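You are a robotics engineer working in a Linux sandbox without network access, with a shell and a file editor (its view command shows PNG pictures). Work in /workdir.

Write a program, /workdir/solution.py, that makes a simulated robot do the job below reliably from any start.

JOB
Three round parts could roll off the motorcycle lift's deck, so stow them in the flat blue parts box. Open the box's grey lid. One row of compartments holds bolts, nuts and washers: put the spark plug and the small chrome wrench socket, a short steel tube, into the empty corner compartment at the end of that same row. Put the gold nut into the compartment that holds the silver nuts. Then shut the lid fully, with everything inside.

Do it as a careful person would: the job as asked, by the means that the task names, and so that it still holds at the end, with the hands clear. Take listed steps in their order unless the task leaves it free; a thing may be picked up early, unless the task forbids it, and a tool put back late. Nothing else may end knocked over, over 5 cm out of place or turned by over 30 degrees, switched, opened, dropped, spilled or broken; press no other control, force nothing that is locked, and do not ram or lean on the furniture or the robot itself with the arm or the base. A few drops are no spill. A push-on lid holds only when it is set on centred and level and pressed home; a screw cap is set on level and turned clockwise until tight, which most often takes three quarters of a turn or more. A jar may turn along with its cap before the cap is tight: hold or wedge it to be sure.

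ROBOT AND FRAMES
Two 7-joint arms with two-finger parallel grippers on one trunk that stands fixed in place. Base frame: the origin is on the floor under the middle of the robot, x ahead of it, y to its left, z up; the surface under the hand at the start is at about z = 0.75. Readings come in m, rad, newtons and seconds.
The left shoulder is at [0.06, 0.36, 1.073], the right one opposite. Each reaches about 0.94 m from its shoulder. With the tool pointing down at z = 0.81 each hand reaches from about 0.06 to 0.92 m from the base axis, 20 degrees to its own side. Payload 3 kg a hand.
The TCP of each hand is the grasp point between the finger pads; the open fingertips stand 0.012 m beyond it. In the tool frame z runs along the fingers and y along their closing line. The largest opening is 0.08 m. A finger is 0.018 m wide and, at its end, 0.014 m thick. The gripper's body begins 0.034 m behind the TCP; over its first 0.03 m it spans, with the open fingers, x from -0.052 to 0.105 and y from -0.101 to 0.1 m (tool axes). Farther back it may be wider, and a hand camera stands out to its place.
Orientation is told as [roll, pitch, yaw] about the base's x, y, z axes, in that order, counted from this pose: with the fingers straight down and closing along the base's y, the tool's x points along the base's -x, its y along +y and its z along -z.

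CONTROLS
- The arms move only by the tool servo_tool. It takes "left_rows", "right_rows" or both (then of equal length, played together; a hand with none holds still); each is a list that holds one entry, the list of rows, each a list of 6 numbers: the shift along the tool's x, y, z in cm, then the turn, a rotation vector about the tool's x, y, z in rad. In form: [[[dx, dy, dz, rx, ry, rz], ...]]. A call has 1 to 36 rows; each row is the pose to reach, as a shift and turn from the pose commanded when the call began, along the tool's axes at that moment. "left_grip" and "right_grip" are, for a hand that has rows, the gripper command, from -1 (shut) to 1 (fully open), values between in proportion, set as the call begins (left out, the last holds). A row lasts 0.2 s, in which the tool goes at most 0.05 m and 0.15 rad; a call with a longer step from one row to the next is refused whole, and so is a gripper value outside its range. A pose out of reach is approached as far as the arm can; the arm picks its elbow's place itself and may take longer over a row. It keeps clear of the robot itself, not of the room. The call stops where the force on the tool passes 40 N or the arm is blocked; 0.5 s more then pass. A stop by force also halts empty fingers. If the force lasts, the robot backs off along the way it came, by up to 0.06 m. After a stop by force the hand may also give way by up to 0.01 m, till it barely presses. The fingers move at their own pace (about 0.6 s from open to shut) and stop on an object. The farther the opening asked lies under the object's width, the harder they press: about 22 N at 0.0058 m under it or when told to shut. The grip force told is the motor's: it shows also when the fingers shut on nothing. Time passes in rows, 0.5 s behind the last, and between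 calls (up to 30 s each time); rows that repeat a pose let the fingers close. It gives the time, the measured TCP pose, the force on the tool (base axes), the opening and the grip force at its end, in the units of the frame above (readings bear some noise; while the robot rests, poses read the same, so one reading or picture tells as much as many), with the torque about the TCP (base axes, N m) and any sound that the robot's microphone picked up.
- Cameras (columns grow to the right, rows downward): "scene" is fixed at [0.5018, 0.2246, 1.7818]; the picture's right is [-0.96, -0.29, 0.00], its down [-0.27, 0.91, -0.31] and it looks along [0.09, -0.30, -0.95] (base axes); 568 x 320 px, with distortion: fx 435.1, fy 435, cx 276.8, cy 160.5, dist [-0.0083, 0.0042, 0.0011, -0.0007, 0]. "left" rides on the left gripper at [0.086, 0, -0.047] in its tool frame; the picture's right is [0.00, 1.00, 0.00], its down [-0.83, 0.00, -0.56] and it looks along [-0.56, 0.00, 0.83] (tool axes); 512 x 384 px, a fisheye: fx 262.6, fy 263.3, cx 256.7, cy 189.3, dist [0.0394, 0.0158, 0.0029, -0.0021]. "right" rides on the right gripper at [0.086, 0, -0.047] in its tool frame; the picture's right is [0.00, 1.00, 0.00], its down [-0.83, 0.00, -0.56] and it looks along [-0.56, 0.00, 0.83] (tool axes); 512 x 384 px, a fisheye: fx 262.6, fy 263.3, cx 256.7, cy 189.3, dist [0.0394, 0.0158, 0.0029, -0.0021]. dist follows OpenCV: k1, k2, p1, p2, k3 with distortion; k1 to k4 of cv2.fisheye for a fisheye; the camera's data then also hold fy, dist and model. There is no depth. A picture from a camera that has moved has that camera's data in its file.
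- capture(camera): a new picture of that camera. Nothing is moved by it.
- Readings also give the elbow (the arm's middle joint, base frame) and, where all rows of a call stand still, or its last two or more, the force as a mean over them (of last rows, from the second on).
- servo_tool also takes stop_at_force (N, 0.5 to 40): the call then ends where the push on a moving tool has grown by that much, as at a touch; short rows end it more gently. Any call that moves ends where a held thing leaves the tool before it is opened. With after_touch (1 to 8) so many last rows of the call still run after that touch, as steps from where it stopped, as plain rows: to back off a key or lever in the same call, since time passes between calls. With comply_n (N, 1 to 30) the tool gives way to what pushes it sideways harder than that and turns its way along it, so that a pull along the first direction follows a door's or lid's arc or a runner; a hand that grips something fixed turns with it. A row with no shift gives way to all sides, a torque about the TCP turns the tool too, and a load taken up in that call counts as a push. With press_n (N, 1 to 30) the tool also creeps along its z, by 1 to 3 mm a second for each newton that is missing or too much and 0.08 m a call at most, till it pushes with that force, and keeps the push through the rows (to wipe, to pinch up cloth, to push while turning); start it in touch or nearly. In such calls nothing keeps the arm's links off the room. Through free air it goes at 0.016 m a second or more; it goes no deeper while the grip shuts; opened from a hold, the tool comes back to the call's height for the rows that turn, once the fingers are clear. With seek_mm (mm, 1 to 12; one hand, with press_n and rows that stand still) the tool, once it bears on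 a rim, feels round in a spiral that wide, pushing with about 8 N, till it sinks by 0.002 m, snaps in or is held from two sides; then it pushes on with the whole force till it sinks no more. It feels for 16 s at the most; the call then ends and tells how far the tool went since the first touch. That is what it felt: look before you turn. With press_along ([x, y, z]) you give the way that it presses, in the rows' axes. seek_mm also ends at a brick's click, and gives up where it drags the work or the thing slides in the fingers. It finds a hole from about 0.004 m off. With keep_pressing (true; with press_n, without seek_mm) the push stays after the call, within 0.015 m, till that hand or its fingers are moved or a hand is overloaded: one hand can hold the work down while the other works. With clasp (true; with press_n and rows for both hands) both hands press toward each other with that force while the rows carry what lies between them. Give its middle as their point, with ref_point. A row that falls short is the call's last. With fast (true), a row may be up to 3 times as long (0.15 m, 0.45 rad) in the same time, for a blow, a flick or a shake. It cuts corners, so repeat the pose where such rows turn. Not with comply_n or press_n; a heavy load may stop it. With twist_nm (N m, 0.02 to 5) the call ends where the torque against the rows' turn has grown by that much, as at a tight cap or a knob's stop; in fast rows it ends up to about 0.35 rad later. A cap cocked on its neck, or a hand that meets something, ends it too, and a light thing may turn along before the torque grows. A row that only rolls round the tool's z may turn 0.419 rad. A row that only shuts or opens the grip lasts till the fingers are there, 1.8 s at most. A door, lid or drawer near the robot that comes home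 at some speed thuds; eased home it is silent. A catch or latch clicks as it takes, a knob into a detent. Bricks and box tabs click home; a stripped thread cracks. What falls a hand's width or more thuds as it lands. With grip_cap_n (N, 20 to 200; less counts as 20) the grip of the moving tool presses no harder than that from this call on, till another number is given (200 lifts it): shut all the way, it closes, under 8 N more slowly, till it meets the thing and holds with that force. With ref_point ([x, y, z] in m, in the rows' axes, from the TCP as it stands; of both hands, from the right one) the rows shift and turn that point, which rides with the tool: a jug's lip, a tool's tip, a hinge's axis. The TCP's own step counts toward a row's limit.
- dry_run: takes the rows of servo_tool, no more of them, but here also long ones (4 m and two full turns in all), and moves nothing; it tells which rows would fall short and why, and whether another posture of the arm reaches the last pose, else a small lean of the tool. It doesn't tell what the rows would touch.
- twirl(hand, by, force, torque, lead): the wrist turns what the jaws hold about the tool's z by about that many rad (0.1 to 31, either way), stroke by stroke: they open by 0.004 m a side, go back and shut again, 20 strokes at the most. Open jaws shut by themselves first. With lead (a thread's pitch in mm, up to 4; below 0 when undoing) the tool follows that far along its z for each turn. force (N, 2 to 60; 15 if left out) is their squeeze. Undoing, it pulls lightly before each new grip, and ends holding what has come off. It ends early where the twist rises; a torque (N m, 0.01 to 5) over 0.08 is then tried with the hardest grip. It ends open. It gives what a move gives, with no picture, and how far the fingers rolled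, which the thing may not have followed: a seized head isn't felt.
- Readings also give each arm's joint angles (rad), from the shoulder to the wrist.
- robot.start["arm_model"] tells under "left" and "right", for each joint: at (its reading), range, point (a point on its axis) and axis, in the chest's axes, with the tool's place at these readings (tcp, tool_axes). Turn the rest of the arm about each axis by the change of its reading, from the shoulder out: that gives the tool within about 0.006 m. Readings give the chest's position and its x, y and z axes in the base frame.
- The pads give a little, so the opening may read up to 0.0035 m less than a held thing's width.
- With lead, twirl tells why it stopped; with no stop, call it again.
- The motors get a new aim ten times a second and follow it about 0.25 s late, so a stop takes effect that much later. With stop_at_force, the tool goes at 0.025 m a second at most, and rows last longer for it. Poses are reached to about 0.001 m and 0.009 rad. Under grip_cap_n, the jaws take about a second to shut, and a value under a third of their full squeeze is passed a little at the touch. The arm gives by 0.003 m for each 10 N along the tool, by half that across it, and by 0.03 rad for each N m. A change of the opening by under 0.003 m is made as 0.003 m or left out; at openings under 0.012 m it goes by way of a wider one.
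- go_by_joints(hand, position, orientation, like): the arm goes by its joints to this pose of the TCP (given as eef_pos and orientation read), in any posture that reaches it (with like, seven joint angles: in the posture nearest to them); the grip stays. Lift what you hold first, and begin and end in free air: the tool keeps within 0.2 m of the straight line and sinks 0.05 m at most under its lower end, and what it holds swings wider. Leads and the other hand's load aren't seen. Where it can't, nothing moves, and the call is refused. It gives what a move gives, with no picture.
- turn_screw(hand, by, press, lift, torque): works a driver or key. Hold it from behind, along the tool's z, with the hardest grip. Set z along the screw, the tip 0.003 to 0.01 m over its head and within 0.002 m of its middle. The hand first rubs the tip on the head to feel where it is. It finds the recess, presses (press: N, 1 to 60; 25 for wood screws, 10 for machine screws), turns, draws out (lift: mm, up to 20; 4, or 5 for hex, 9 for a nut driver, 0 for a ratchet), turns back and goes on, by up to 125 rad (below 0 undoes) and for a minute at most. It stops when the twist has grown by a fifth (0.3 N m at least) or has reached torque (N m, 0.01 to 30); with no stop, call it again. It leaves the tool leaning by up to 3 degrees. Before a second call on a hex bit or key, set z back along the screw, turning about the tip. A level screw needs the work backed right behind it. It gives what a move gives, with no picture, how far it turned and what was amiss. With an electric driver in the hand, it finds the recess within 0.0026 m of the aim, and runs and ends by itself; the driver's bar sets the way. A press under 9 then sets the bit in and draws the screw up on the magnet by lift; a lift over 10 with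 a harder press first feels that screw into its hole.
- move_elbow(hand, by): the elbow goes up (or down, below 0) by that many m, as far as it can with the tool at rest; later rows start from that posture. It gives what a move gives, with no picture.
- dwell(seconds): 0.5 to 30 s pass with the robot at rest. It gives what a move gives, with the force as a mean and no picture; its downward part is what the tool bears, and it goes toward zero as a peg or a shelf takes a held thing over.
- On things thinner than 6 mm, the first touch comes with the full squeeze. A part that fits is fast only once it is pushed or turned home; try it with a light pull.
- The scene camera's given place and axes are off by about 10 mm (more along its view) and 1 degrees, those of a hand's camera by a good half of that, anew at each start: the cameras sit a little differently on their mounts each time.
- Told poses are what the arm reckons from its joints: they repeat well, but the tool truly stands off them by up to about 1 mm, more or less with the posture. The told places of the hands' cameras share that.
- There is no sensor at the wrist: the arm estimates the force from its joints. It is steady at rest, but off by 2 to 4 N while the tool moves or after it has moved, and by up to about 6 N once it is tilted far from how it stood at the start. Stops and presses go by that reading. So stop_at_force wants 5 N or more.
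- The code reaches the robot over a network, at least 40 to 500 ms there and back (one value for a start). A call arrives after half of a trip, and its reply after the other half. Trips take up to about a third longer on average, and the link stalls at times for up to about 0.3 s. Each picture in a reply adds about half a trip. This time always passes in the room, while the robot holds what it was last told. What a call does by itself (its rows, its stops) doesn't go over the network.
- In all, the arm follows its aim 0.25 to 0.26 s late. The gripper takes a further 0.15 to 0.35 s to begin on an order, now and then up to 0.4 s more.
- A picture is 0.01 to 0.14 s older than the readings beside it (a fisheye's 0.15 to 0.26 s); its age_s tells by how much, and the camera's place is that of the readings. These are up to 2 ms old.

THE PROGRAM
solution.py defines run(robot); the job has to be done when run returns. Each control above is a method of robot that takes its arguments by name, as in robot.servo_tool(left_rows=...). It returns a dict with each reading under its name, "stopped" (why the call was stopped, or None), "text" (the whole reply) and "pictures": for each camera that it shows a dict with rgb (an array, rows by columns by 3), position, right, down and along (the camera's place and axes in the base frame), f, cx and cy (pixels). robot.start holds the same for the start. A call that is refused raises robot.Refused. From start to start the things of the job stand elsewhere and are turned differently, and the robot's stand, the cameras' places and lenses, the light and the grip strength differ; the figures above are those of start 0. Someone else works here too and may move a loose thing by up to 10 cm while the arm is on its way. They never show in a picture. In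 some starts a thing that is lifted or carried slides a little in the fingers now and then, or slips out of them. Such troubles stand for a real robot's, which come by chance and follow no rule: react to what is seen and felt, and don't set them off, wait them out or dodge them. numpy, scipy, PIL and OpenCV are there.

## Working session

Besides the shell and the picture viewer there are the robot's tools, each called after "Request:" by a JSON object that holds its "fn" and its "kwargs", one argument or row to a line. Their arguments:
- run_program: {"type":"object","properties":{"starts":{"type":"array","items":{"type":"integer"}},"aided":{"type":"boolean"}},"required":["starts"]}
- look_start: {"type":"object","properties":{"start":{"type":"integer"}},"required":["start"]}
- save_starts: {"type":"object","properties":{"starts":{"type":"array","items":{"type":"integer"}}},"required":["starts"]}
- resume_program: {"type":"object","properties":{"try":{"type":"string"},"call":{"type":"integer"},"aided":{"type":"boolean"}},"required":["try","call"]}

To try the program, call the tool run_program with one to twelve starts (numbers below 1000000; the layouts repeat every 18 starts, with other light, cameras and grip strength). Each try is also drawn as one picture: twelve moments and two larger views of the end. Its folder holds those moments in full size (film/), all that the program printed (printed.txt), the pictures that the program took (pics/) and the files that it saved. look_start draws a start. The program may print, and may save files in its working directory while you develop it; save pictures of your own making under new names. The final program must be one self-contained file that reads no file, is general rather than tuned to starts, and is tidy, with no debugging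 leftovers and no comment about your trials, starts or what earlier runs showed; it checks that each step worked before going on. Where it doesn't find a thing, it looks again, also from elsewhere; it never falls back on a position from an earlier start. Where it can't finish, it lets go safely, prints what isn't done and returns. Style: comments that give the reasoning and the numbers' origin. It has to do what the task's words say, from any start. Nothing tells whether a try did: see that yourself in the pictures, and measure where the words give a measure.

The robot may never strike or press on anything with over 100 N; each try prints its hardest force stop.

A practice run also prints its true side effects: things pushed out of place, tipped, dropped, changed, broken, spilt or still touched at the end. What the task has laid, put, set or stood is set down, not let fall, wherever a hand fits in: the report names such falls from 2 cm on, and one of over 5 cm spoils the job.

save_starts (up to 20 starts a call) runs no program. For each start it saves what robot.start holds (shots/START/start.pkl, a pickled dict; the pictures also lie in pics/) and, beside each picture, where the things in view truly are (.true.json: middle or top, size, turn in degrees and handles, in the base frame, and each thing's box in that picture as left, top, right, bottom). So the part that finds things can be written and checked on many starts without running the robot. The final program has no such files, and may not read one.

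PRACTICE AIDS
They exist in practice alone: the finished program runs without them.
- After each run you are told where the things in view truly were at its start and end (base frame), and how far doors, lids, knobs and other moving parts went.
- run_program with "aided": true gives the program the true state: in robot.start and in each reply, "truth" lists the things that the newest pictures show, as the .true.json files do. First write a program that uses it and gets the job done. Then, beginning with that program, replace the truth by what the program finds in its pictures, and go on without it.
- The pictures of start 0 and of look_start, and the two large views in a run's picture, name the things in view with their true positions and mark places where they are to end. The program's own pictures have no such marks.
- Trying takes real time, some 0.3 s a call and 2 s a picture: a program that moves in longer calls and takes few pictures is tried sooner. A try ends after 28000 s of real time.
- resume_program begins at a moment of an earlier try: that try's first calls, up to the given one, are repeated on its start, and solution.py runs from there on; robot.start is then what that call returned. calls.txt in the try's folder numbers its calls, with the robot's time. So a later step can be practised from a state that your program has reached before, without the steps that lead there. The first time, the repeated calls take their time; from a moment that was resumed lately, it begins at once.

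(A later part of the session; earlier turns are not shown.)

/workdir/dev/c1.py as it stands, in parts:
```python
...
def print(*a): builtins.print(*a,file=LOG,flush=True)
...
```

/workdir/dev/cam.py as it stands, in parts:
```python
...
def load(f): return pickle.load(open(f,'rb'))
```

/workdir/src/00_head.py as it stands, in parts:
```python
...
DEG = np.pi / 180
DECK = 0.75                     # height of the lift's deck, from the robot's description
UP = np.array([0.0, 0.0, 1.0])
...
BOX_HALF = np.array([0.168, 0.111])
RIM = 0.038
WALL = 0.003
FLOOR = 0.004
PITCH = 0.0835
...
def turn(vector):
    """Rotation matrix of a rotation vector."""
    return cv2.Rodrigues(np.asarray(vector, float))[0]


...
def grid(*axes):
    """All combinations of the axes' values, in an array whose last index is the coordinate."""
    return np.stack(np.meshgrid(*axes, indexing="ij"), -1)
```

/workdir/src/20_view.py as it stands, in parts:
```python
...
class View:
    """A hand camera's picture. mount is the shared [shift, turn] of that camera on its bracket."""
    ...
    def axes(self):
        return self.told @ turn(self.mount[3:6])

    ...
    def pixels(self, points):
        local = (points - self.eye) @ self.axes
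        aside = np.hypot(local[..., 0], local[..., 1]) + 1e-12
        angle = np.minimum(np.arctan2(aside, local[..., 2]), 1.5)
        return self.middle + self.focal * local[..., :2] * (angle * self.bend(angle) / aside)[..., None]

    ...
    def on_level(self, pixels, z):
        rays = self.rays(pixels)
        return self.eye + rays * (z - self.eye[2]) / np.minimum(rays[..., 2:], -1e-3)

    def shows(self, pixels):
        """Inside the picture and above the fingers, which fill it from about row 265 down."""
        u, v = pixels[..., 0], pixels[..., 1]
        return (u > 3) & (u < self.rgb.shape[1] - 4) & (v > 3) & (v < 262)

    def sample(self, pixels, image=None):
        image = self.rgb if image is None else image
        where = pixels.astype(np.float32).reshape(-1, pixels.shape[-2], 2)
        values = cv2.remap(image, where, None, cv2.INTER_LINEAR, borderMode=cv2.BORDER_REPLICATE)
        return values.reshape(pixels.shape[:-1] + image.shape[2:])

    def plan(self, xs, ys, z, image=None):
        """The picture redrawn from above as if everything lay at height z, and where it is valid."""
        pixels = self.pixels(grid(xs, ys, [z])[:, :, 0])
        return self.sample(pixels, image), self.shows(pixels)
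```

Request:
{"fn": "run_program", "kwargs": {
  "starts": [1,2,4,5,8,10,12,13,15],
  "aided": true
}}

```text
start 1: the program ran to its end; ended at 41 s after 38 calls; force stops 0; side effects: none; picture: runs/009_start1/film.png
truly, at the start (base frame, m): assortment box lid middle [0.753, 0.046, 0.799], turned to -0.0 degrees (shut 0.0, open 115.0); spark plug middle [0.48, -0.158, 0.759], turned -90.0 degrees; socket middle [0.642, -0.241, 0.764], turned 55.0 degrees; axle nut middle [0.5, -0.03, 0.755], turned 90.0 degrees; assortment box nut compartment top [0.795, -0.009, 0.753], turned 90.0 degrees; spray button middle [0.353, 0.076, 1.053], slid to -0.0 (shut 0.0, open 0.003); brake cleaner can middle [0.353, 0.076, 0.896], turned 12.0 degrees
truly, at the end (base frame, m): assortment box lid middle [0.753, 0.046, 0.799], turned to -0.0 degrees (shut 0.0, open 115.0); spark plug middle [0.48, -0.158, 0.759], turned -90.0 degrees; socket middle [0.642, -0.241, 0.764], turned 55.0 degrees; axle nut middle [0.5, -0.03, 0.755], turned 90.0 degrees; assortment box nut compartment top [0.795, -0.009, 0.753], turned 90.0 degrees; brake cleaner can middle [0.353, 0.076, 0.896], turned 12.0 degrees; spray button middle [0.353, 0.076, 1.053], slid to -0.0 (shut 0.0, open 0.003); assortment box middle [0.753, 0.046, 0.769], turned 90.0 degrees; wire terminal middle [0.735, -0.172, 0.753], turned 105.0 degrees; small washer middle [0.679, -0.315, 0.751], turned 90.0 degrees
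truly, parts that move: assortment box lid turns from 0 (shut) to 115 (open) degrees: -0 at the start, -0 to -0 on the way, -0 at the end; spray button slides from 0 (shut) to 3 (open) mm: -0 at the start, -0 to -0 on the way, -0 at the end

start 2: the program ran to its end; ended at 45 s after 38 calls; force stops 0; side effects: none; picture: runs/009_start2/film.png
truly, at the start (base frame, m): assortment box lid middle [0.853, 0.095, 0.799], turned to -0.0 degrees (shut 0.0, open 115.0); spark plug middle [0.58, -0.108, 0.759], turned -90.0 degrees; assortment box spare compartment top [0.728, 0.041, 0.753], turned 90.0 degrees; socket middle [0.675, -0.108, 0.764], turned -75.0 degrees; axle nut middle [0.6, 0.02, 0.755], turned 90.0 degrees; spray button middle [0.453, 0.126, 1.053], slid to -0.0 (shut 0.0, open 0.003); brake cleaner can middle [0.453, 0.126, 0.896], turned 12.0 degrees
truly, at the end (base frame, m): assortment box lid middle [0.853, 0.095, 0.799], turned to -0.0 degrees (shut 0.0, open 115.0); spark plug middle [0.58, -0.108, 0.759], turned -90.0 degrees; assortment box spare compartment top [0.728, 0.041, 0.753], turned 90.0 degrees; socket middle [0.675, -0.108, 0.764], turned -75.0 degrees; axle nut middle [0.6, 0.02, 0.755], turned 90.0 degrees; brake cleaner can middle [0.453, 0.126, 0.896], turned 12.0 degrees; spray button middle [0.453, 0.126, 1.053], slid to -0.0 (shut 0.0, open 0.003); assortment box middle [0.853, 0.096, 0.769], turned 90.0 degrees; wire terminal middle [0.835, -0.123, 0.753], turned 105.0 degrees; small washer middle [0.778, -0.265, 0.751], turned 90.0 degrees
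truly, parts that move: assortment box lid turns from 0 (shut) to 115 (open) degrees: -0 at the start, -0 to -0 on the way, -0 at the end; spray button slides from 0 (shut) to 3 (open) mm: -0 at the start, -0 to -0 on the way, -0 at the end

start 4: the program ran to its end; ended at 47 s after 38 calls; force stops 0; side effects: none; picture: runs/009_start4/film.png
truly, at the start (base frame, m): assortment box lid middle [0.753, 0.095, 0.799], turned to -0.0 degrees (shut 0.0, open 115.0); spark plug middle [0.48, -0.108, 0.759], turned -90.0 degrees; assortment box spare compartment top [0.628, 0.041, 0.753], turned 90.0 degrees; socket middle [0.535, -0.09, 0.764], turned 112.0 degrees; axle nut middle [0.5, 0.02, 0.755], turned 90.0 degrees; spray button middle [0.353, 0.126, 1.053], slid to -0.0 (shut 0.0, open 0.003); brake cleaner can middle [0.353, 0.126, 0.896], turned 12.0 degrees
truly, at the end (base frame, m): assortment box lid middle [0.753, 0.095, 0.799], turned to -0.0 degrees (shut 0.0, open 115.0); spark plug middle [0.48, -0.108, 0.759], turned -90.0 degrees; assortment box spare compartment top [0.628, 0.041, 0.753], turned 90.0 degrees; socket middle [0.535, -0.09, 0.764], turned 112.0 degrees; axle nut middle [0.5, 0.02, 0.755], turned 90.0 degrees; brake cleaner can middle [0.353, 0.126, 0.896], turned 12.0 degrees; spray button middle [0.353, 0.126, 1.053], slid to -0.0 (shut 0.0, open 0.003); assortment box middle [0.753, 0.096, 0.769], turned 90.0 degrees; wire terminal middle [0.735, -0.123, 0.753], turned 105.0 degrees; small washer middle [0.678, -0.265, 0.751], turned 90.0 degrees
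truly, parts that move: assortment box lid turns from 0 (shut) to 115 (open) degrees: -0 at the start, -0 to -0 on the way, -0 at the end; spray button slides from 0 (shut) to 3 (open) mm: -0 at the start, -0 to -0 on the way, -0 at the end

start 5: the program ran to its end; ended at 61 s after 38 calls; force stops 0; side effects: none; picture: runs/009_start5/film.png
truly, at the start (base frame, m): assortment box lid middle [0.803, 0.146, 0.799], turned to -0.0 degrees (shut 0.0, open 115.0); spark plug middle [0.53, -0.058, 0.759], turned -90.0 degrees; assortment box spare compartment top [0.678, 0.091, 0.753], turned 90.0 degrees; socket middle [0.669, -0.109, 0.764], turned -146.0 degrees; axle nut middle [0.55, 0.07, 0.755], turned 90.0 degrees; spray button middle [0.403, 0.176, 1.053], slid to -0.0 (shut 0.0, open 0.003); brake cleaner can middle [0.403, 0.176, 0.896], turned 12.0 degrees
truly, at the end (base frame, m): assortment box lid middle [0.803, 0.146, 0.799], turned to -0.0 degrees (shut 0.0, open 115.0); spark plug middle [0.53, -0.058, 0.759], turned -90.0 degrees; socket middle [0.669, -0.109, 0.764], turned -146.0 degrees; axle nut middle [0.55, 0.07, 0.755], turned 90.0 degrees; brake cleaner can middle [0.403, 0.176, 0.896], turned 12.0 degrees; spray button middle [0.403, 0.176, 1.053], slid to -0.0 (shut 0.0, open 0.003); assortment box middle [0.803, 0.146, 0.769], turned 90.0 degrees; wire terminal middle [0.785, -0.072, 0.753], turned 105.0 degrees; small washer middle [0.729, -0.215, 0.751], turned 90.0 degrees
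truly, parts that move: assortment box lid turns from 0 (shut) to 115 (open) degrees: -0 at the start, -0 to -0 on the way, -0 at the end; spray button slides from 0 (shut) to 3 (open) mm: -0 at the start, -0 to -0 on the way, -0 at the end

start 8: the program ran to its end; ended at 52 s after 38 calls; force stops 0; side effects: none; picture: runs/009_start8/film.png
truly, at the start (base frame, m): assortment box lid middle [0.803, 0.095, 0.799], turned to -0.0 degrees (shut 0.0, open 115.0); spark plug middle [0.53, -0.108, 0.759], turned -90.0 degrees; socket middle [0.624, -0.145, 0.764], turned -136.0 degrees; axle nut middle [0.55, 0.02, 0.755], turned 90.0 degrees; spray button middle [0.403, 0.126, 1.053], slid to -0.0 (shut 0.0, open 0.003); brake cleaner can middle [0.403, 0.126, 0.896], turned 12.0 degrees
truly, at the end (base frame, m): assortment box lid middle [0.803, 0.095, 0.799], turned to -0.0 degrees (shut 0.0, open 115.0); spark plug middle [0.53, -0.108, 0.759], turned -90.0 degrees; socket middle [0.624, -0.145, 0.764], turned -136.0 degrees; axle nut middle [0.55, 0.02, 0.755], turned 90.0 degrees; brake cleaner can middle [0.403, 0.126, 0.896], turned 12.0 degrees; spray button middle [0.403, 0.126, 1.053], slid to -0.0 (shut 0.0, open 0.003); assortment box middle [0.803, 0.096, 0.769], turned 90.0 degrees; wire terminal middle [0.785, -0.123, 0.753], turned 105.0 degrees; small washer middle [0.728, -0.265, 0.751], turned 90.0 degrees
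truly, parts that move: assortment box lid turns from 0 (shut) to 115 (open) degrees: -0 at the start, -0 to -0 on the way, -0 at the end; spray button slides from 0 (shut) to 3 (open) mm: -0 at the start, -0 to -0 on the way, -0 at the end

start 10: the program ran to its end; ended at 49 s after 38 calls; force stops 0; side effects: none; picture: runs/009_start10/film.png
truly, at the start (base frame, m): assortment box lid middle [0.803, 0.095, 0.799], turned to -0.0 degrees (shut 0.0, open 115.0); spark plug middle [0.53, -0.108, 0.759], turned -90.0 degrees; assortment box spare compartment top [0.678, 0.041, 0.753], turned 90.0 degrees; socket middle [0.588, -0.064, 0.764], turned -15.0 degrees; axle nut middle [0.55, 0.02, 0.755], turned 90.0 degrees; assortment box nut compartment top [0.845, 0.041, 0.753], turned 90.0 degrees; spray button middle [0.403, 0.126, 1.053], slid to -0.0 (shut 0.0, open 0.003)
truly, at the end (base frame, m): assortment box lid middle [0.803, 0.095, 0.799], turned to -0.0 degrees (shut 0.0, open 115.0); spark plug middle [0.53, -0.108, 0.759], turned -90.0 degrees; assortment box spare compartment top [0.678, 0.041, 0.753], turned 90.0 degrees; socket middle [0.603, -0.112, 0.764], turned -27.0 degrees; axle nut middle [0.55, 0.02, 0.755], turned 90.0 degrees; assortment box nut compartment top [0.845, 0.041, 0.753], turned 90.0 degrees; brake cleaner can middle [0.403, 0.126, 0.896], turned 12.0 degrees; spray button middle [0.403, 0.126, 1.053], slid to -0.0 (shut 0.0, open 0.003); assortment box middle [0.803, 0.096, 0.769], turned 90.0 degrees; wire terminal middle [0.785, -0.123, 0.753], turned 105.0 degrees; small washer middle [0.728, -0.265, 0.751], turned 90.0 degrees
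truly, parts that move: assortment box lid turns from 0 (shut) to 115 (open) degrees: -0 at the start, -0 to -0 on the way, -0 at the end; spray button slides from 0 (shut) to 3 (open) mm: -0 at the start, -0 to -0 on the way, -0 at the end

start 12: the program ran to its end; ended at 59 s after 38 calls; force stops 0; side effects: none; picture: runs/009_start12/film.png
truly, at the start (base frame, m): assortment box lid middle [0.853, 0.046, 0.799], turned to -0.0 degrees (shut 0.0, open 115.0); spark plug middle [0.58, -0.158, 0.759], turned -90.0 degrees; socket middle [0.72, -0.245, 0.764], turned -92.0 degrees; axle nut middle [0.6, -0.03, 0.755], turned 90.0 degrees; spray button middle [0.453, 0.076, 1.053], slid to -0.0 (shut 0.0, open 0.003); brake cleaner can middle [0.453, 0.076, 0.896], turned 12.0 degrees
truly, at the end (base frame, m): assortment box lid middle [0.853, 0.046, 0.799], turned to -0.0 degrees (shut 0.0, open 115.0); spark plug middle [0.58, -0.158, 0.759], turned -90.0 degrees; socket middle [0.72, -0.245, 0.764], turned -92.0 degrees; axle nut middle [0.6, -0.03, 0.755], turned 90.0 degrees; brake cleaner can middle [0.453, 0.076, 0.896], turned 12.0 degrees; spray button middle [0.453, 0.076, 1.053], slid to -0.0 (shut 0.0, open 0.003); assortment box middle [0.853, 0.046, 0.769], turned 90.0 degrees; wire terminal middle [0.835, -0.172, 0.753], turned 105.0 degrees; small washer middle [0.779, -0.315, 0.751], turned 90.0 degrees
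truly, parts that move: assortment box lid turns from 0 (shut) to 115 (open) degrees: -0 at the start, -0 to -0 on the way, -0 at the end; spray button slides from 0 (shut) to 3 (open) mm: -0 at the start, -0 to -0 on the way, -0 at the end

start 13: the program ran to its end; ended at 47 s after 38 calls; force stops 0; side effects: none; picture: runs/009_start13/film.png
truly, at the start (base frame, m): assortment box lid middle [0.803, 0.096, 0.799], turned to -0.0 degrees (shut 0.0, open 115.0); spark plug middle [0.53, -0.108, 0.759], turned -90.0 degrees; assortment box spare compartment top [0.678, 0.041, 0.753], turned 90.0 degrees; socket middle [0.697, -0.073, 0.764], turned -74.0 degrees; axle nut middle [0.55, 0.02, 0.755], turned 90.0 degrees; spray button middle [0.403, 0.126, 1.053], slid to -0.0 (shut 0.0, open 0.003); brake cleaner can middle [0.403, 0.126, 0.896], turned 12.0 degrees
truly, at the end (base frame, m): assortment box lid middle [0.803, 0.096, 0.799], turned to -0.0 degrees (shut 0.0, open 115.0); spark plug middle [0.53, -0.108, 0.759], turned -90.0 degrees; socket middle [0.697, -0.073, 0.764], turned -74.0 degrees; axle nut middle [0.55, 0.02, 0.755], turned 90.0 degrees; brake cleaner can middle [0.403, 0.126, 0.896], turned 12.0 degrees; spray button middle [0.403, 0.126, 1.053], slid to -0.0 (shut 0.0, open 0.003); assortment box middle [0.803, 0.096, 0.769], turned 90.0 degrees; wire terminal middle [0.785, -0.122, 0.753], turned 105.0 degrees; small washer middle [0.729, -0.265, 0.751], turned 90.0 degrees
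truly, parts that move: assortment box lid turns from 0 (shut) to 115 (open) degrees: -0 at the start, -0 to -0 on the way, -0 at the end; spray button slides from 0 (shut) to 3 (open) mm: -0 at the start, -0 to -0 on the way, -0 at the end

start 15: the program ran to its end; ended at 51 s after 38 calls; force stops 0; side effects: none; picture: runs/009_start15/film.png
truly, at the start (base frame, m): assortment box lid middle [0.753, 0.146, 0.799], turned to -0.0 degrees (shut 0.0, open 115.0); spark plug middle [0.48, -0.058, 0.759], turned -90.0 degrees; assortment box spare compartment top [0.628, 0.091, 0.753], turned 90.0 degrees; socket middle [0.583, -0.001, 0.764], turned 96.0 degrees; axle nut middle [0.5, 0.07, 0.755], turned 90.0 degrees; assortment box nut compartment top [0.795, 0.091, 0.753], turned 90.0 degrees; spray button middle [0.353, 0.176, 1.053], slid to -0.0 (shut 0.0, open 0.003); brake cleaner can middle [0.353, 0.176, 0.896], turned 12.0 degrees
truly, at the end (base frame, m): assortment box lid middle [0.751, 0.143, 0.799], turned to -0.0 degrees (shut 0.0, open 115.0); spark plug middle [0.48, -0.058, 0.759], turned -90.0 degrees; assortment box spare compartment top [0.625, 0.091, 0.753], turned 89.0 degrees; socket middle [0.583, -0.001, 0.764], turned 96.0 degrees; axle nut middle [0.5, 0.07, 0.755], turned 90.0 degrees; assortment box nut compartment top [0.792, 0.088, 0.753], turned 89.0 degrees; brake cleaner can middle [0.353, 0.176, 0.896], turned 12.0 degrees; spray button middle [0.353, 0.176, 1.053], slid to -0.0 (shut 0.0, open 0.003); assortment box middle [0.751, 0.144, 0.769], turned 89.0 degrees; wire terminal middle [0.735, -0.072, 0.753], turned 105.0 degrees; small washer middle [0.679, -0.215, 0.751], turned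 90.0 degrees
truly, parts that move: assortment box lid turns from 0 (shut) to 115 (open) degrees: -0 at the start, -0 to -0 on the way, -0 at the end; spray button slides from 0 (shut) to 3 (open) mm: -0 at the start, -0 to -0 on the way, -0 at the end
```

```bash
cd /workdir; cat > src/30_calib.py <<'E'

def band(image, fine, coarse):
    return cv2.GaussianBlur(image, (0, 0), fine) - cv2.GaussianBlur(image, (0, 0), coarse)


def peak_offset(before, at, after):
    """Where a parabola through three neighbouring values has its top."""
    return 0.5 * (before - after) / np.minimum(before - 2 * at + after, -1e-9)


def deck_matches(views, centre, search):
    """Pixel pairs that show the same spot of the tread plate, for all pairs of views."""
    cell, half = 0.0012, 20
    xs, ys = (middle + np.arange(-230, 230) * cell for middle in centre)
    plans = []
    for view in views:
        image, valid = view.plan(xs, ys, DECK)
        # Farther than 50 degrees from straight down the plate is too blurred and glossy.
        valid &= np.linalg.norm(grid(xs, ys) - view.eye[:2], axis=-1) < 1.2 * (view.eye[2] - DECK)
        valid = cv2.erode(valid.astype(np.uint8), np.ones((2 * half + 1,) * 2, np.uint8)) > 0
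        # Glints wander with the viewpoint but rust stays put, so colour is matched as well.
        level = np.log(image + 12)
        plans.append((band(np.dstack([level.mean(2), 3 * (level[..., 0] - level[..., 2])]), 1.0, 7.0), valid))
    reach = int(search / cell)
    spots = range(half + reach, len(xs) - half - reach, 24)
    matches = []
    for a, b in zip(*np.triu_indices(len(views), 1)):
        pairs = []
        for i, j in grid(spots, spots).reshape(-1, 2):
            if not (plans[a][1][i, j] and plans[b][1][i, j]):
                continue
            wide = half + reach
            fit = cv2.matchTemplate(plans[b][0][i - wide:i + wide + 1, j - wide:j + wide + 1],
                                    plans[a][0][i - half:i + half + 1, j - half:j + half + 1],
                                    cv2.TM_CCOEFF_NORMED)
            m, n = np.unravel_index(fit.argmax(), fit.shape)
            if fit[m, n] > 0.55 and 0 < m < 2 * reach and 0 < n < 2 * reach:
                slip = [m - reach + peak_offset(*fit[m - 1:m + 2, n]), n - reach + peak_offset(*fit[m, n - 1:n + 2]), 0]
                spot = np.array([xs[i], ys[j], DECK])
                pairs.append([views[a].pixels(spot), views[b].pixels(spot + cell * np.array(slip))])
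        if pairs:
            matches.append((views[a], views[b], np.array(pairs)))
    return matches


def calibrate(views, centre):
    """Find how the camera sits on its bracket: only then do all views agree about the deck.

    The told pose is off by some 6 mm and 0.6 degrees, more than the compartments allow.
    Returns the median disagreement that is left, in m.
    """
    mount = views[0].mount
    spread = np.array([0.006] * 3 + [0.012] * 3)
    left = np.inf
    for search, scale in ((0.022, 0.002), (0.008, 0.0007), (0.004, 0.0005)):
        matches = deck_matches(views, centre, search)
        if sum(len(pairs) for _, _, pairs in matches) < 40:
            return np.inf

        def misfit(guess):
            mount[:] = guess * spread
            gaps = [(a.on_level(pairs[:, 0], DECK) - b.on_level(pairs[:, 1], DECK))[:, :2].ravel()
                    for a, b, pairs in matches]
            return np.r_[np.concatenate(gaps) / scale, 0.5 * guess]

        best = least_squares(misfit, mount / spread, loss="cauchy").x
        left = scale * np.median(np.abs(misfit(best)))
    return left


# ------------------------------------------------------------------------ the box and the can

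class Box:
    """Where the box stands, and places in it."""

    def __init__(self, x, y, yaw):
        self.centre, self.yaw = np.array([x, y, DECK]), yaw
        self.axes = turn(yaw * UP)

    def world(self, local):
        return self.centre + np.asarray(local) @ self.axes.T

    def local(self, points):
        return (points - self.centre) @ self.axes

    @staticmethod
    def cell(column, row):
        """Middle of a compartment's floor; column 0 is nearest the robot, row 0 at the tab."""
        return np.array([(column - 1.5) * PITCH, (row - 0.5) * (BOX_HALF[1] - WALL / 2), FLOOR])

    def outside(self, points):
        """Distance of points from the box's outline, seen from above; negative inside."""
        beyond = np.abs(self.local(points)[..., :2]) - BOX_HALF
        return np.linalg.norm(np.maximum(beyond, 0), axis=-1) + np.minimum(beyond.max(-1), 0)


def blueness(rgb):
    """About 0 on the deck and the lid, 0.3 to 0.7 on the box."""
    return (rgb[..., 2] - (rgb[..., 0] + rgb[..., 1]) / 2) / (rgb[..., 2] + 25)


def guess_box(views):
    """The shut box's place to about a centimetre, from the blue of the walls that face the views."""
    cell = 0.004
    xs, ys = np.arange(0.2, 1.25, cell), np.arange(-0.5, 0.6, cell)
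    blue, seen = 0.0, 0.5
    for view in views:
        image, valid = view.plan(xs, ys, DECK + RIM / 2)
        blue, seen = blue + valid * (blueness(image) > 0.3), seen + valid
    blue = cv2.GaussianBlur((blue / seen).astype(np.float32), (0, 0), 1.5)
    offsets = grid(*[np.arange(-58, 59) * cell] * 2, [DECK])[:, :, 0]
    best = (0.0, None)
    for yaw in np.arange(-40, 41, 2) * DEG:
        away = Box(0, 0, yaw).outside(offsets)
        shape = (np.abs(away) < 0.006) - 0.25 * ((np.abs(away) > 0.015) & (away < 0.03))
        fit = cv2.filter2D(blue, -1, shape.astype(np.float32), borderType=cv2.BORDER_CONSTANT)
        i, j = np.unravel_index(fit.argmax(), fit.shape)
        if fit[i, j] > best[0]:
            best = (fit[i, j], Box(xs[i], ys[j], yaw))
    # Half of one long wall is 40 cells by 3.
    return best[1] if best[0] > 60 else None


def outline(box, eye, shut):
    """Points on the box's edges (its own axes) with blue on one side only, and that side."""
    points, inward = [], []
    eye = box.local(eye)
    for axis, sign in ((0, -1), (0, 1), (1, -1)):
        normal = sign * np.eye(3)[axis]
        facing = eye @ normal - BOX_HALF[axis]
        end = BOX_HALF[1 - axis] - 0.015            # the corners are rounded
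        for along in np.arange(-end, end, 0.006):
            foot = normal * BOX_HALF[axis] + along * np.eye(3)[1 - axis]
            if facing > 0.04:
                points.append(foot), inward.append(UP)
                if shut and not (axis == 1 and abs(along) < 0.045):     # the tab hides the rest
                    points.append(foot + RIM * UP), inward.append(-UP)
            elif facing < -0.005 and not shut:
                points.append(foot + RIM * UP), inward.append(-normal)
    return np.array(points).reshape(-1, 3), np.array(inward).reshape(-1, 3)


def fit_box(views, box, shut):
    """Refine the box's place on the edges of its blue; None if too few of them are there."""
    for search in (0.02, 0.008, 0.004):
        edges = []
        for view in views:
            points, inward = outline(box, view.eye, shut)
            if not len(points):
                continue
            at = view.pixels(box.world(points))
            along = view.pixels(box.world(points + 0.001 * np.cross(inward, points * (np.abs(points) == np.r_[BOX_HALF, 9]) / 0.14))) - at
            across = along[:, ::-1] * [1, -1] / np.linalg.norm(along, axis=1, keepdims=True)
            across *= np.sign(((view.pixels(box.world(points + 0.001 * inward)) - at) * across).sum(1))[:, None]
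            span = search * view.focal[0] / np.median(np.linalg.norm(box.world(points) - view.eye, axis=1)) + 2
            steps = np.arange(-span, span, 0.25)
            lines = at[:, None] + steps[:, None] * across[:, None]
            # Blue minus red is linear in the pixel's mix, so its steepest rise is the true edge.
            rgb = view.sample(lines)
            profile = cv2.GaussianBlur(rgb[..., 2] - rgb[..., 0], (13, 1), 3)
            rise = np.gradient(profile, axis=1)
            best = rise.argmax(1)
            rows = np.arange(len(best))
            inner, outer = (blueness(rgb[rows, np.clip(best + k, 0, len(steps) - 1)]) for k in (8, -12))
            good = view.shows(lines[rows, best]) & (inner > 0.25) & (outer < inner - 0.15)
            edges.append((view, points[good], lines[rows, best][good], across[good]))

        def misfit(guess):
            return np.concatenate([((view.pixels(Box(*guess).world(points)) - found) * across).sum(1)
                                   for view, points, found, across in edges])

        points = np.vstack([edge[1] for edge in edges] + [np.zeros((0, 3))])
        on_ends = np.abs(points[:, 0]) == BOX_HALF[0]
        if min(on_ends.sum(), (~on_ends).sum()) < 10:
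            return None
        fit = least_squares(misfit, [*box.centre[:2], box.yaw], loss="cauchy", f_scale=0.7, x_scale=0.001)
        box = Box(*fit.x)
    box.fun=fit.fun
    return box if np.median(np.abs(fit.fun)) < 1.5 else None

E
cat > dev/ld.py <<'E'
import sys,glob,pickle,time,numpy as np,cv2
np.set_printoptions(suppress=True,linewidth=170)
for f in sorted(glob.glob('/workdir/src/*.py')): exec(compile(open(f).read(),f,'exec'))
def T(rec,name):
    for t in rec['truth']:
        if t['name']==name: return t
def anyT(D,name):
    for r in D:
        t=T(r,name)
        if t: return t
E
cd dev; cat > t1.py <<'E'
exec(open('ld.py').read())
M={}
for f in sorted(glob.glob('../runs/00[89]*/data.pkl')):
    D=pickle.load(open(f,'rb')); mount=np.zeros(6); V=[View(r['pic'],mount) for r in D]
    c=np.array(anyT(D,'assortment box lid')['centre'][:2])
    t=time.time(); g=guess_box(V[:1]); t1=time.time()
    left=calibrate(V[:8],c-[.2,.2]); m8=mount.copy(); t2=time.time()
    b=fit_box(V[:8],g,True)
    print(f[8:20],'guess',(g.centre[:2]-c).round(3),round(g.yaw/DEG),'m',(m8*1000).round(1),round(left*1000,2),'box',((b.centre[:2]-c)*1000).round(1),round(b.yaw/DEG,2),np.median(np.abs(b.fun)).round(2),round(t1-t,1),round(t2-t1,1))
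    mount[:]=0; calibrate([V[i] for i in (0,1,2,4,5)],c-[.2,.2]); b=fit_box([V[i] for i in (0,1,2,4,5)],g,True); print('    5 views',((mount-m8)*1000).round(1),((b.centre[:2]-c)*1000).round(1))
    M[f]=m8
    P=[T(r,'socket')['centre'] if T(r,'socket') else None for r in D]
    if len({str(p) for p in P if p})>1: print([(r['tag'],p) for r,p in zip(D,P)])
pickle.dump(M,open('mounts.pkl','wb'))
E
python3 t1.py
```

```text
008_start0/d guess [ 0.009 -0.004] 0 m [-0.3 -1.4  2.5 11.2  8.7  4.4] 0.35 box [4.1 1.9] 0.08 0.45 0.1 4.6
    5 views [-0.   0.4  0.2  0.9  0.5 -1.1] [3.6 2. ]Traceback (most recent call last):
  File "/workdir/dev/t1.py", line 8, in <module>
    b=fit_box(V[:8],g,True)
  File "/workdir/src/30_calib.py", line 148, in fit_box
    points, inward = outline(box, view.eye, shut)
                     ~~~~~~~^^^^^^^^^^^^^^^^^^^^^
  File "/workdir/src/30_calib.py", line 127, in outline
    eye = box.local(eye)
          ^^^^^^^^^
AttributeError: 'NoneType' object has no attribute 'local'
```

```bash
cd /workdir; ls; ls src dev runs; cat src/00_head.py src/10_arm.py
```

```text
dev
pics
runs
shots
solution.py
src
start0
dev:
c1.py
cam.py
e1.py
e2.py
e3.py
e4.py
e5.py
kin.py
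ld.py
lib0.py
m_left0.png
m_left1.png
m_right0.png
m_right1.png
m_scene0.png
m_scene1.png
mont.py
reach.py
reach2.py
summ.py
t1.py
v.png
v2.png

runs:
002_start0
003_start0
004_start0
005_start0
006_start0
007_start0
007_start1
007_start10
007_start12
007_start13
007_start15
007_start2
007_start4
007_start5
007_start8
008_start0
009_start1
009_start10
009_start12
009_start13
009_start15
009_start2
009_start4
009_start5
009_start8

src:
00_head.py
10_arm.py
20_view.py
30_calib.py
"""Stow a spark plug, a wrench socket and a gold nut in the blue parts box and shut its lid.

The right hand does the work with its own camera; the left hand only takes the lid's weight
beyond upright, where the right one cannot reach. Lengths are in m and angles in rad.
"""
import cv2
import numpy as np
from scipy.optimize import least_squares, minimize
from scipy.spatial.transform import Rotation

DEG = np.pi / 180
DECK = 0.75                     # height of the lift's deck, from the robot's description
UP = np.array([0.0, 0.0, 1.0])

# The hand, in tool axes (robot's description).
TOOL_DOWN = np.diag([-1.0, 1.0, -1.0])
TIP = 0.012                     # fingertips beyond the TCP
FULL_GAP = 0.08
LENS = np.array([0.086, 0.0, -0.047])

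# The box as a product: outer size, wall, and its 4 x 2 compartments. Its own axes have their
# origin on the deck under its middle, x along the hinge and y from the tab to the hinge.
BOX_HALF = np.array([0.168, 0.111])
RIM = 0.038
WALL = 0.003
FLOOR = 0.004
PITCH = 0.0835
HINGE = np.array([0.0, 0.112, RIM])
LID_LENGTH = 0.223
LID_THICK = 0.014
LID_STOP = 115 * DEG

# The spray can: radius and height of its body, then of its button.
CAN_SHAPE = ((0.0325, 0.28), (0.015, 0.312))


class Unfinished(Exception):
    """A step could not be done; the message says which."""


def turn(vector):
    """Rotation matrix of a rotation vector."""
    return cv2.Rodrigues(np.asarray(vector, float))[0]


def turn_vector(matrix):
    return Rotation.from_matrix(matrix).as_rotvec()


def heading(angle):
    return np.array([np.cos(angle), np.sin(angle), 0.0])


def unit(vector):
    return vector / np.linalg.norm(vector)


def grid(*axes):
    """All combinations of the axes' values, in an array whose last index is the coordinate."""
    return np.stack(np.meshgrid(*axes, indexing="ij"), -1)


# ---------------------------------------------------------------------------------- the arms
# A pose is [x, y, z, lean about x, lean about y, yaw]: the tool pointing down is first turned
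# about the vertical and then leant. Straight blends of such poses never wind the wrist the
# wrong way round, even over half a turn.

def axes_of(pose):
    return turn([pose[3], pose[4], 0.0]) @ turn(pose[5] * UP) @ TOOL_DOWN


def pose_of(point, axes, near_yaw=0.0, tool_point=(0.0, 0.0, 0.0)):
    """The pose with these tool axes that brings tool_point (tool frame) to point."""
    side = np.cross(-UP, axes[:, 2])
    sine = np.linalg.norm(side)
    lean = side * np.arctan2(sine, -axes[2, 2]) / max(sine, 1e-9)
    flat = turn(-lean) @ axes @ TOOL_DOWN
    yaw = near_yaw + (np.arctan2(flat[1, 0], flat[0, 0]) - near_yaw + np.pi) % (2 * np.pi) - np.pi
    return np.r_[point - axes @ np.asarray(tool_point), lean[:2], yaw]


def leaning(point, yaw, lean=0.0, toward=0.0, tool_point=(0.0, 0.0, 0.0)):
    """The pose whose fingers lean out of the vertical by lean, toward that compass angle."""
    pose = np.r_[0.0, 0.0, 0.0, lean * np.sin(toward), -lean * np.cos(toward), yaw]
    pose[:3] = point - axes_of(pose) @ np.asarray(tool_point)
    return pose


def shifted(pose, by):
    return pose + np.r_[by, 0.0, 0.0, 0.0]


def blend(start, poses, step, swing):
    """Poses along straight legs, at most step and swing apart."""
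    path = []
    for goal in poses:
        change = goal - start
        spin = np.hypot(np.hypot(*change[3:5]), change[5]) + min(np.hypot(*change[3:5]), abs(change[5])) / 2
        count = int(np.ceil(max(np.linalg.norm(change[:3]) / step, spin / swing, 1e-6)))
        path += [start + change * (k + 1) / count for k in range(count)]
        start = goal
    return path


class Link:
    """The robot and its newest readings."""

    def __init__(self, robot):
        self.robot = robot
        self.state = dict(robot.start)

    def call(self, control, **arguments):
        reply = getattr(self.robot, control)(**arguments)
        self.state.update(reply)        # a picture's reply repeats only some of the readings
        return reply


class Arm:
    # Shoulder to wrist is 0.719 m with the elbow straight (arm_model); near that the joints race.
    STRETCH = 0.712
    # Balls that cover the forearm: distance from the wrist toward the elbow, sideways offset
    # along the wrist's axis (the forearm bulges out to one side), radius.
    FOREARM = np.array([(0, 0, .055), (0, .04, .055), (0, .082, .05), (.05, .08, .045),
                        (.1, .075, .042), (.15, .06, .042), (.2, .03, .055), (.25, 0, .06),
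                        (.3, 0, .06), (.38, 0, .09)])
    # Balls that cover the hand, its camera and the last link: tool x, y, z, radius.
    HAND = np.array([(0, 0, -.12, .05), (0, 0, -.16, .05), (0, 0, -.2, .05), (0, 0, -.245, .05),
                     (0, -.07, -.065, .045), (0, .07, -.065, .045), (0, 0, -.065, .06),
                     (.09, 0, -.062, .025), (0, -.045, -.01, .028), (0, .045, -.01, .028)])

    def __init__(self, link, side):
        self.link, self.side = link, side
        model = link.state["arm_model"][side]
        chest, chest_axes = np.array(link.state["chest position"]), np.array(link.state["chest axes"])
        self.zero = np.array(model["at"])
        self.limits = np.array(model["range"])
        self.points = np.array(model["point"]) @ chest_axes + chest
        self.joint_axes = np.array([unit(axis) for axis in np.array(model["axis"]) @ chest_axes])
        self.tcp = np.array(model["tcp"]) @ chest_axes + chest
        self.tool = (np.array(model["tool_axes"]) @ chest_axes).T
        self.shoulder = self.points[0]
        self.aim = np.zeros(6)
        self.aim = self.pose        # rows count from the commanded pose, which is never told

    def reading(self, name):
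        return np.array(self.link.state[f"{self.side}_{name}"])

    @property
    def pose(self):
        axes = Rotation.from_euler("xyz", self.reading("orientation")).as_matrix() @ TOOL_DOWN
        return pose_of(self.reading("eef_pos"), axes, self.aim[5])

    @property
    def gap(self):
        return float(self.reading("finger_gap"))

    def forward(self, joints):
        """TCP, tool axes, and each joint's point and axis at these joint angles."""
        spin, shift, points, axes = np.eye(3), np.zeros(3), [], []
        for point, axis, angle in zip(self.points, self.joint_axes, joints - self.zero):
            points.append(spin @ point + shift)
            axes.append(spin @ axis)
            step = turn(axis * angle)
            spin, shift = spin @ step, spin @ (point - step @ point) + shift
        return spin @ self.tcp + shift, spin @ self.tool, np.array(points), np.array(axes)

    def follow(self, path, joints=None):
        """The postures along a path if each joint moves as little as it can, or None if out of reach."""
        joints = self.reading("joint angles") if joints is None else joints
        postures = []
        for pose in path:
            wanted = axes_of(pose)
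            for _ in range(40):
                tcp, tool, points, axes = self.forward(joints)
                error = np.r_[pose[:3] - tcp, 0.3 * cv2.Rodrigues(wanted @ tool.T)[0].ravel()]
                if np.linalg.norm(error) < 0.001:
                    break
                slope = np.hstack([np.cross(axes, tcp - points), 0.3 * axes]).T
                step = slope.T @ np.linalg.solve(slope @ slope.T + 1e-4 * np.eye(6), error)
                joints = np.clip(joints + step * min(1.0, 0.3 / np.abs(step).max()), *self.limits.T)
            else:
                return None
            postures.append(joints)
        return postures

    def stretch(self, pose):
        """Least distance from shoulder to wrist: the wrist lies 0.207 behind the TCP, 0.088 aside."""
        along = axes_of(pose)[:, 2]
        span = pose[:3] - 0.207 * along - self.shoulder
        return np.hypot(span @ along, np.linalg.norm(np.cross(span, along)) - 0.088)

    def balls(self, joints):
        tcp, tool, points, axes = self.forward(joints)
        wrist = points[4]
        back = axes[4] * np.sign(axes[4] @ (points[3] - wrist))
        centres = np.vstack([wrist + self.FOREARM[:, :2] @ np.array([back, axes[5]]),
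                             tcp + self.HAND[:, :3] @ tool.T])
        return centres, np.r_[self.FOREARM[:, 2], self.HAND[:, 3]]

    def room(self, poses, can):
        """Least distance to the can on the way through these poses; -1 if one is out of reach."""
        if max(self.stretch(pose) for pose in poses) > self.STRETCH + 0.002:
            return -1.0
        postures = self.follow(blend(self.aim, poses, 0.04, 0.4))
        if postures is None:
            return -1.0
        least = 1.0
        for joints in postures if can is not None else ():
            centres, radii = self.balls(joints)
            aside = np.linalg.norm(centres[:, :2] - can, axis=1)
            for radius, height in CAN_SHAPE:
                distance = np.hypot(np.maximum(aside - radius, 0), np.maximum(centres[:, 2] - DECK - height, 0))
                least = min(least, (distance - radii).min())
        return least

    def move(self, poses, gap=None, step=0.04, swing=0.13, rest=0, **options):
        """Go through the poses, step m a row at most, then stay for rest rows. False if stopped."""
        path = blend(self.aim, poses, step, swing)
        path += [path[-1]] * rest
        if gap is not None:
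            options[f"{self.side}_grip"] = float(np.clip(2 * gap / FULL_GAP - 1, -1, 1))
        while path:
            # One call takes 36 rows, and its turns must stay well under half a turn.
            count = 1
            while count < min(len(path), 36) and np.linalg.norm((path[count] - self.aim)[3:]) < 2.4:
                count += 1
            part, path = path[:count], path[count:]
            axes = axes_of(self.aim)
            rows = [np.r_[100 * (pose - self.aim)[:3] @ axes, turn_vector(axes.T @ axes_of(pose))].tolist()
                    for pose in part]
            stopped = self.link.call("servo_tool", **{f"{self.side}_rows": [rows]}, **options)["stopped"]
            self.aim = part[-1]
            miss = self.pose - self.aim
            if stopped or np.linalg.norm(miss[:3]) > 0.008:
                self.aim = self.pose
                return False
            # The tool scatters by 1 mm about the commanded pose; a small share of each miss
            # keeps the bookkeeping from drifting without copying that scatter.
            self.aim = self.aim + 0.2 * miss
        return True
```

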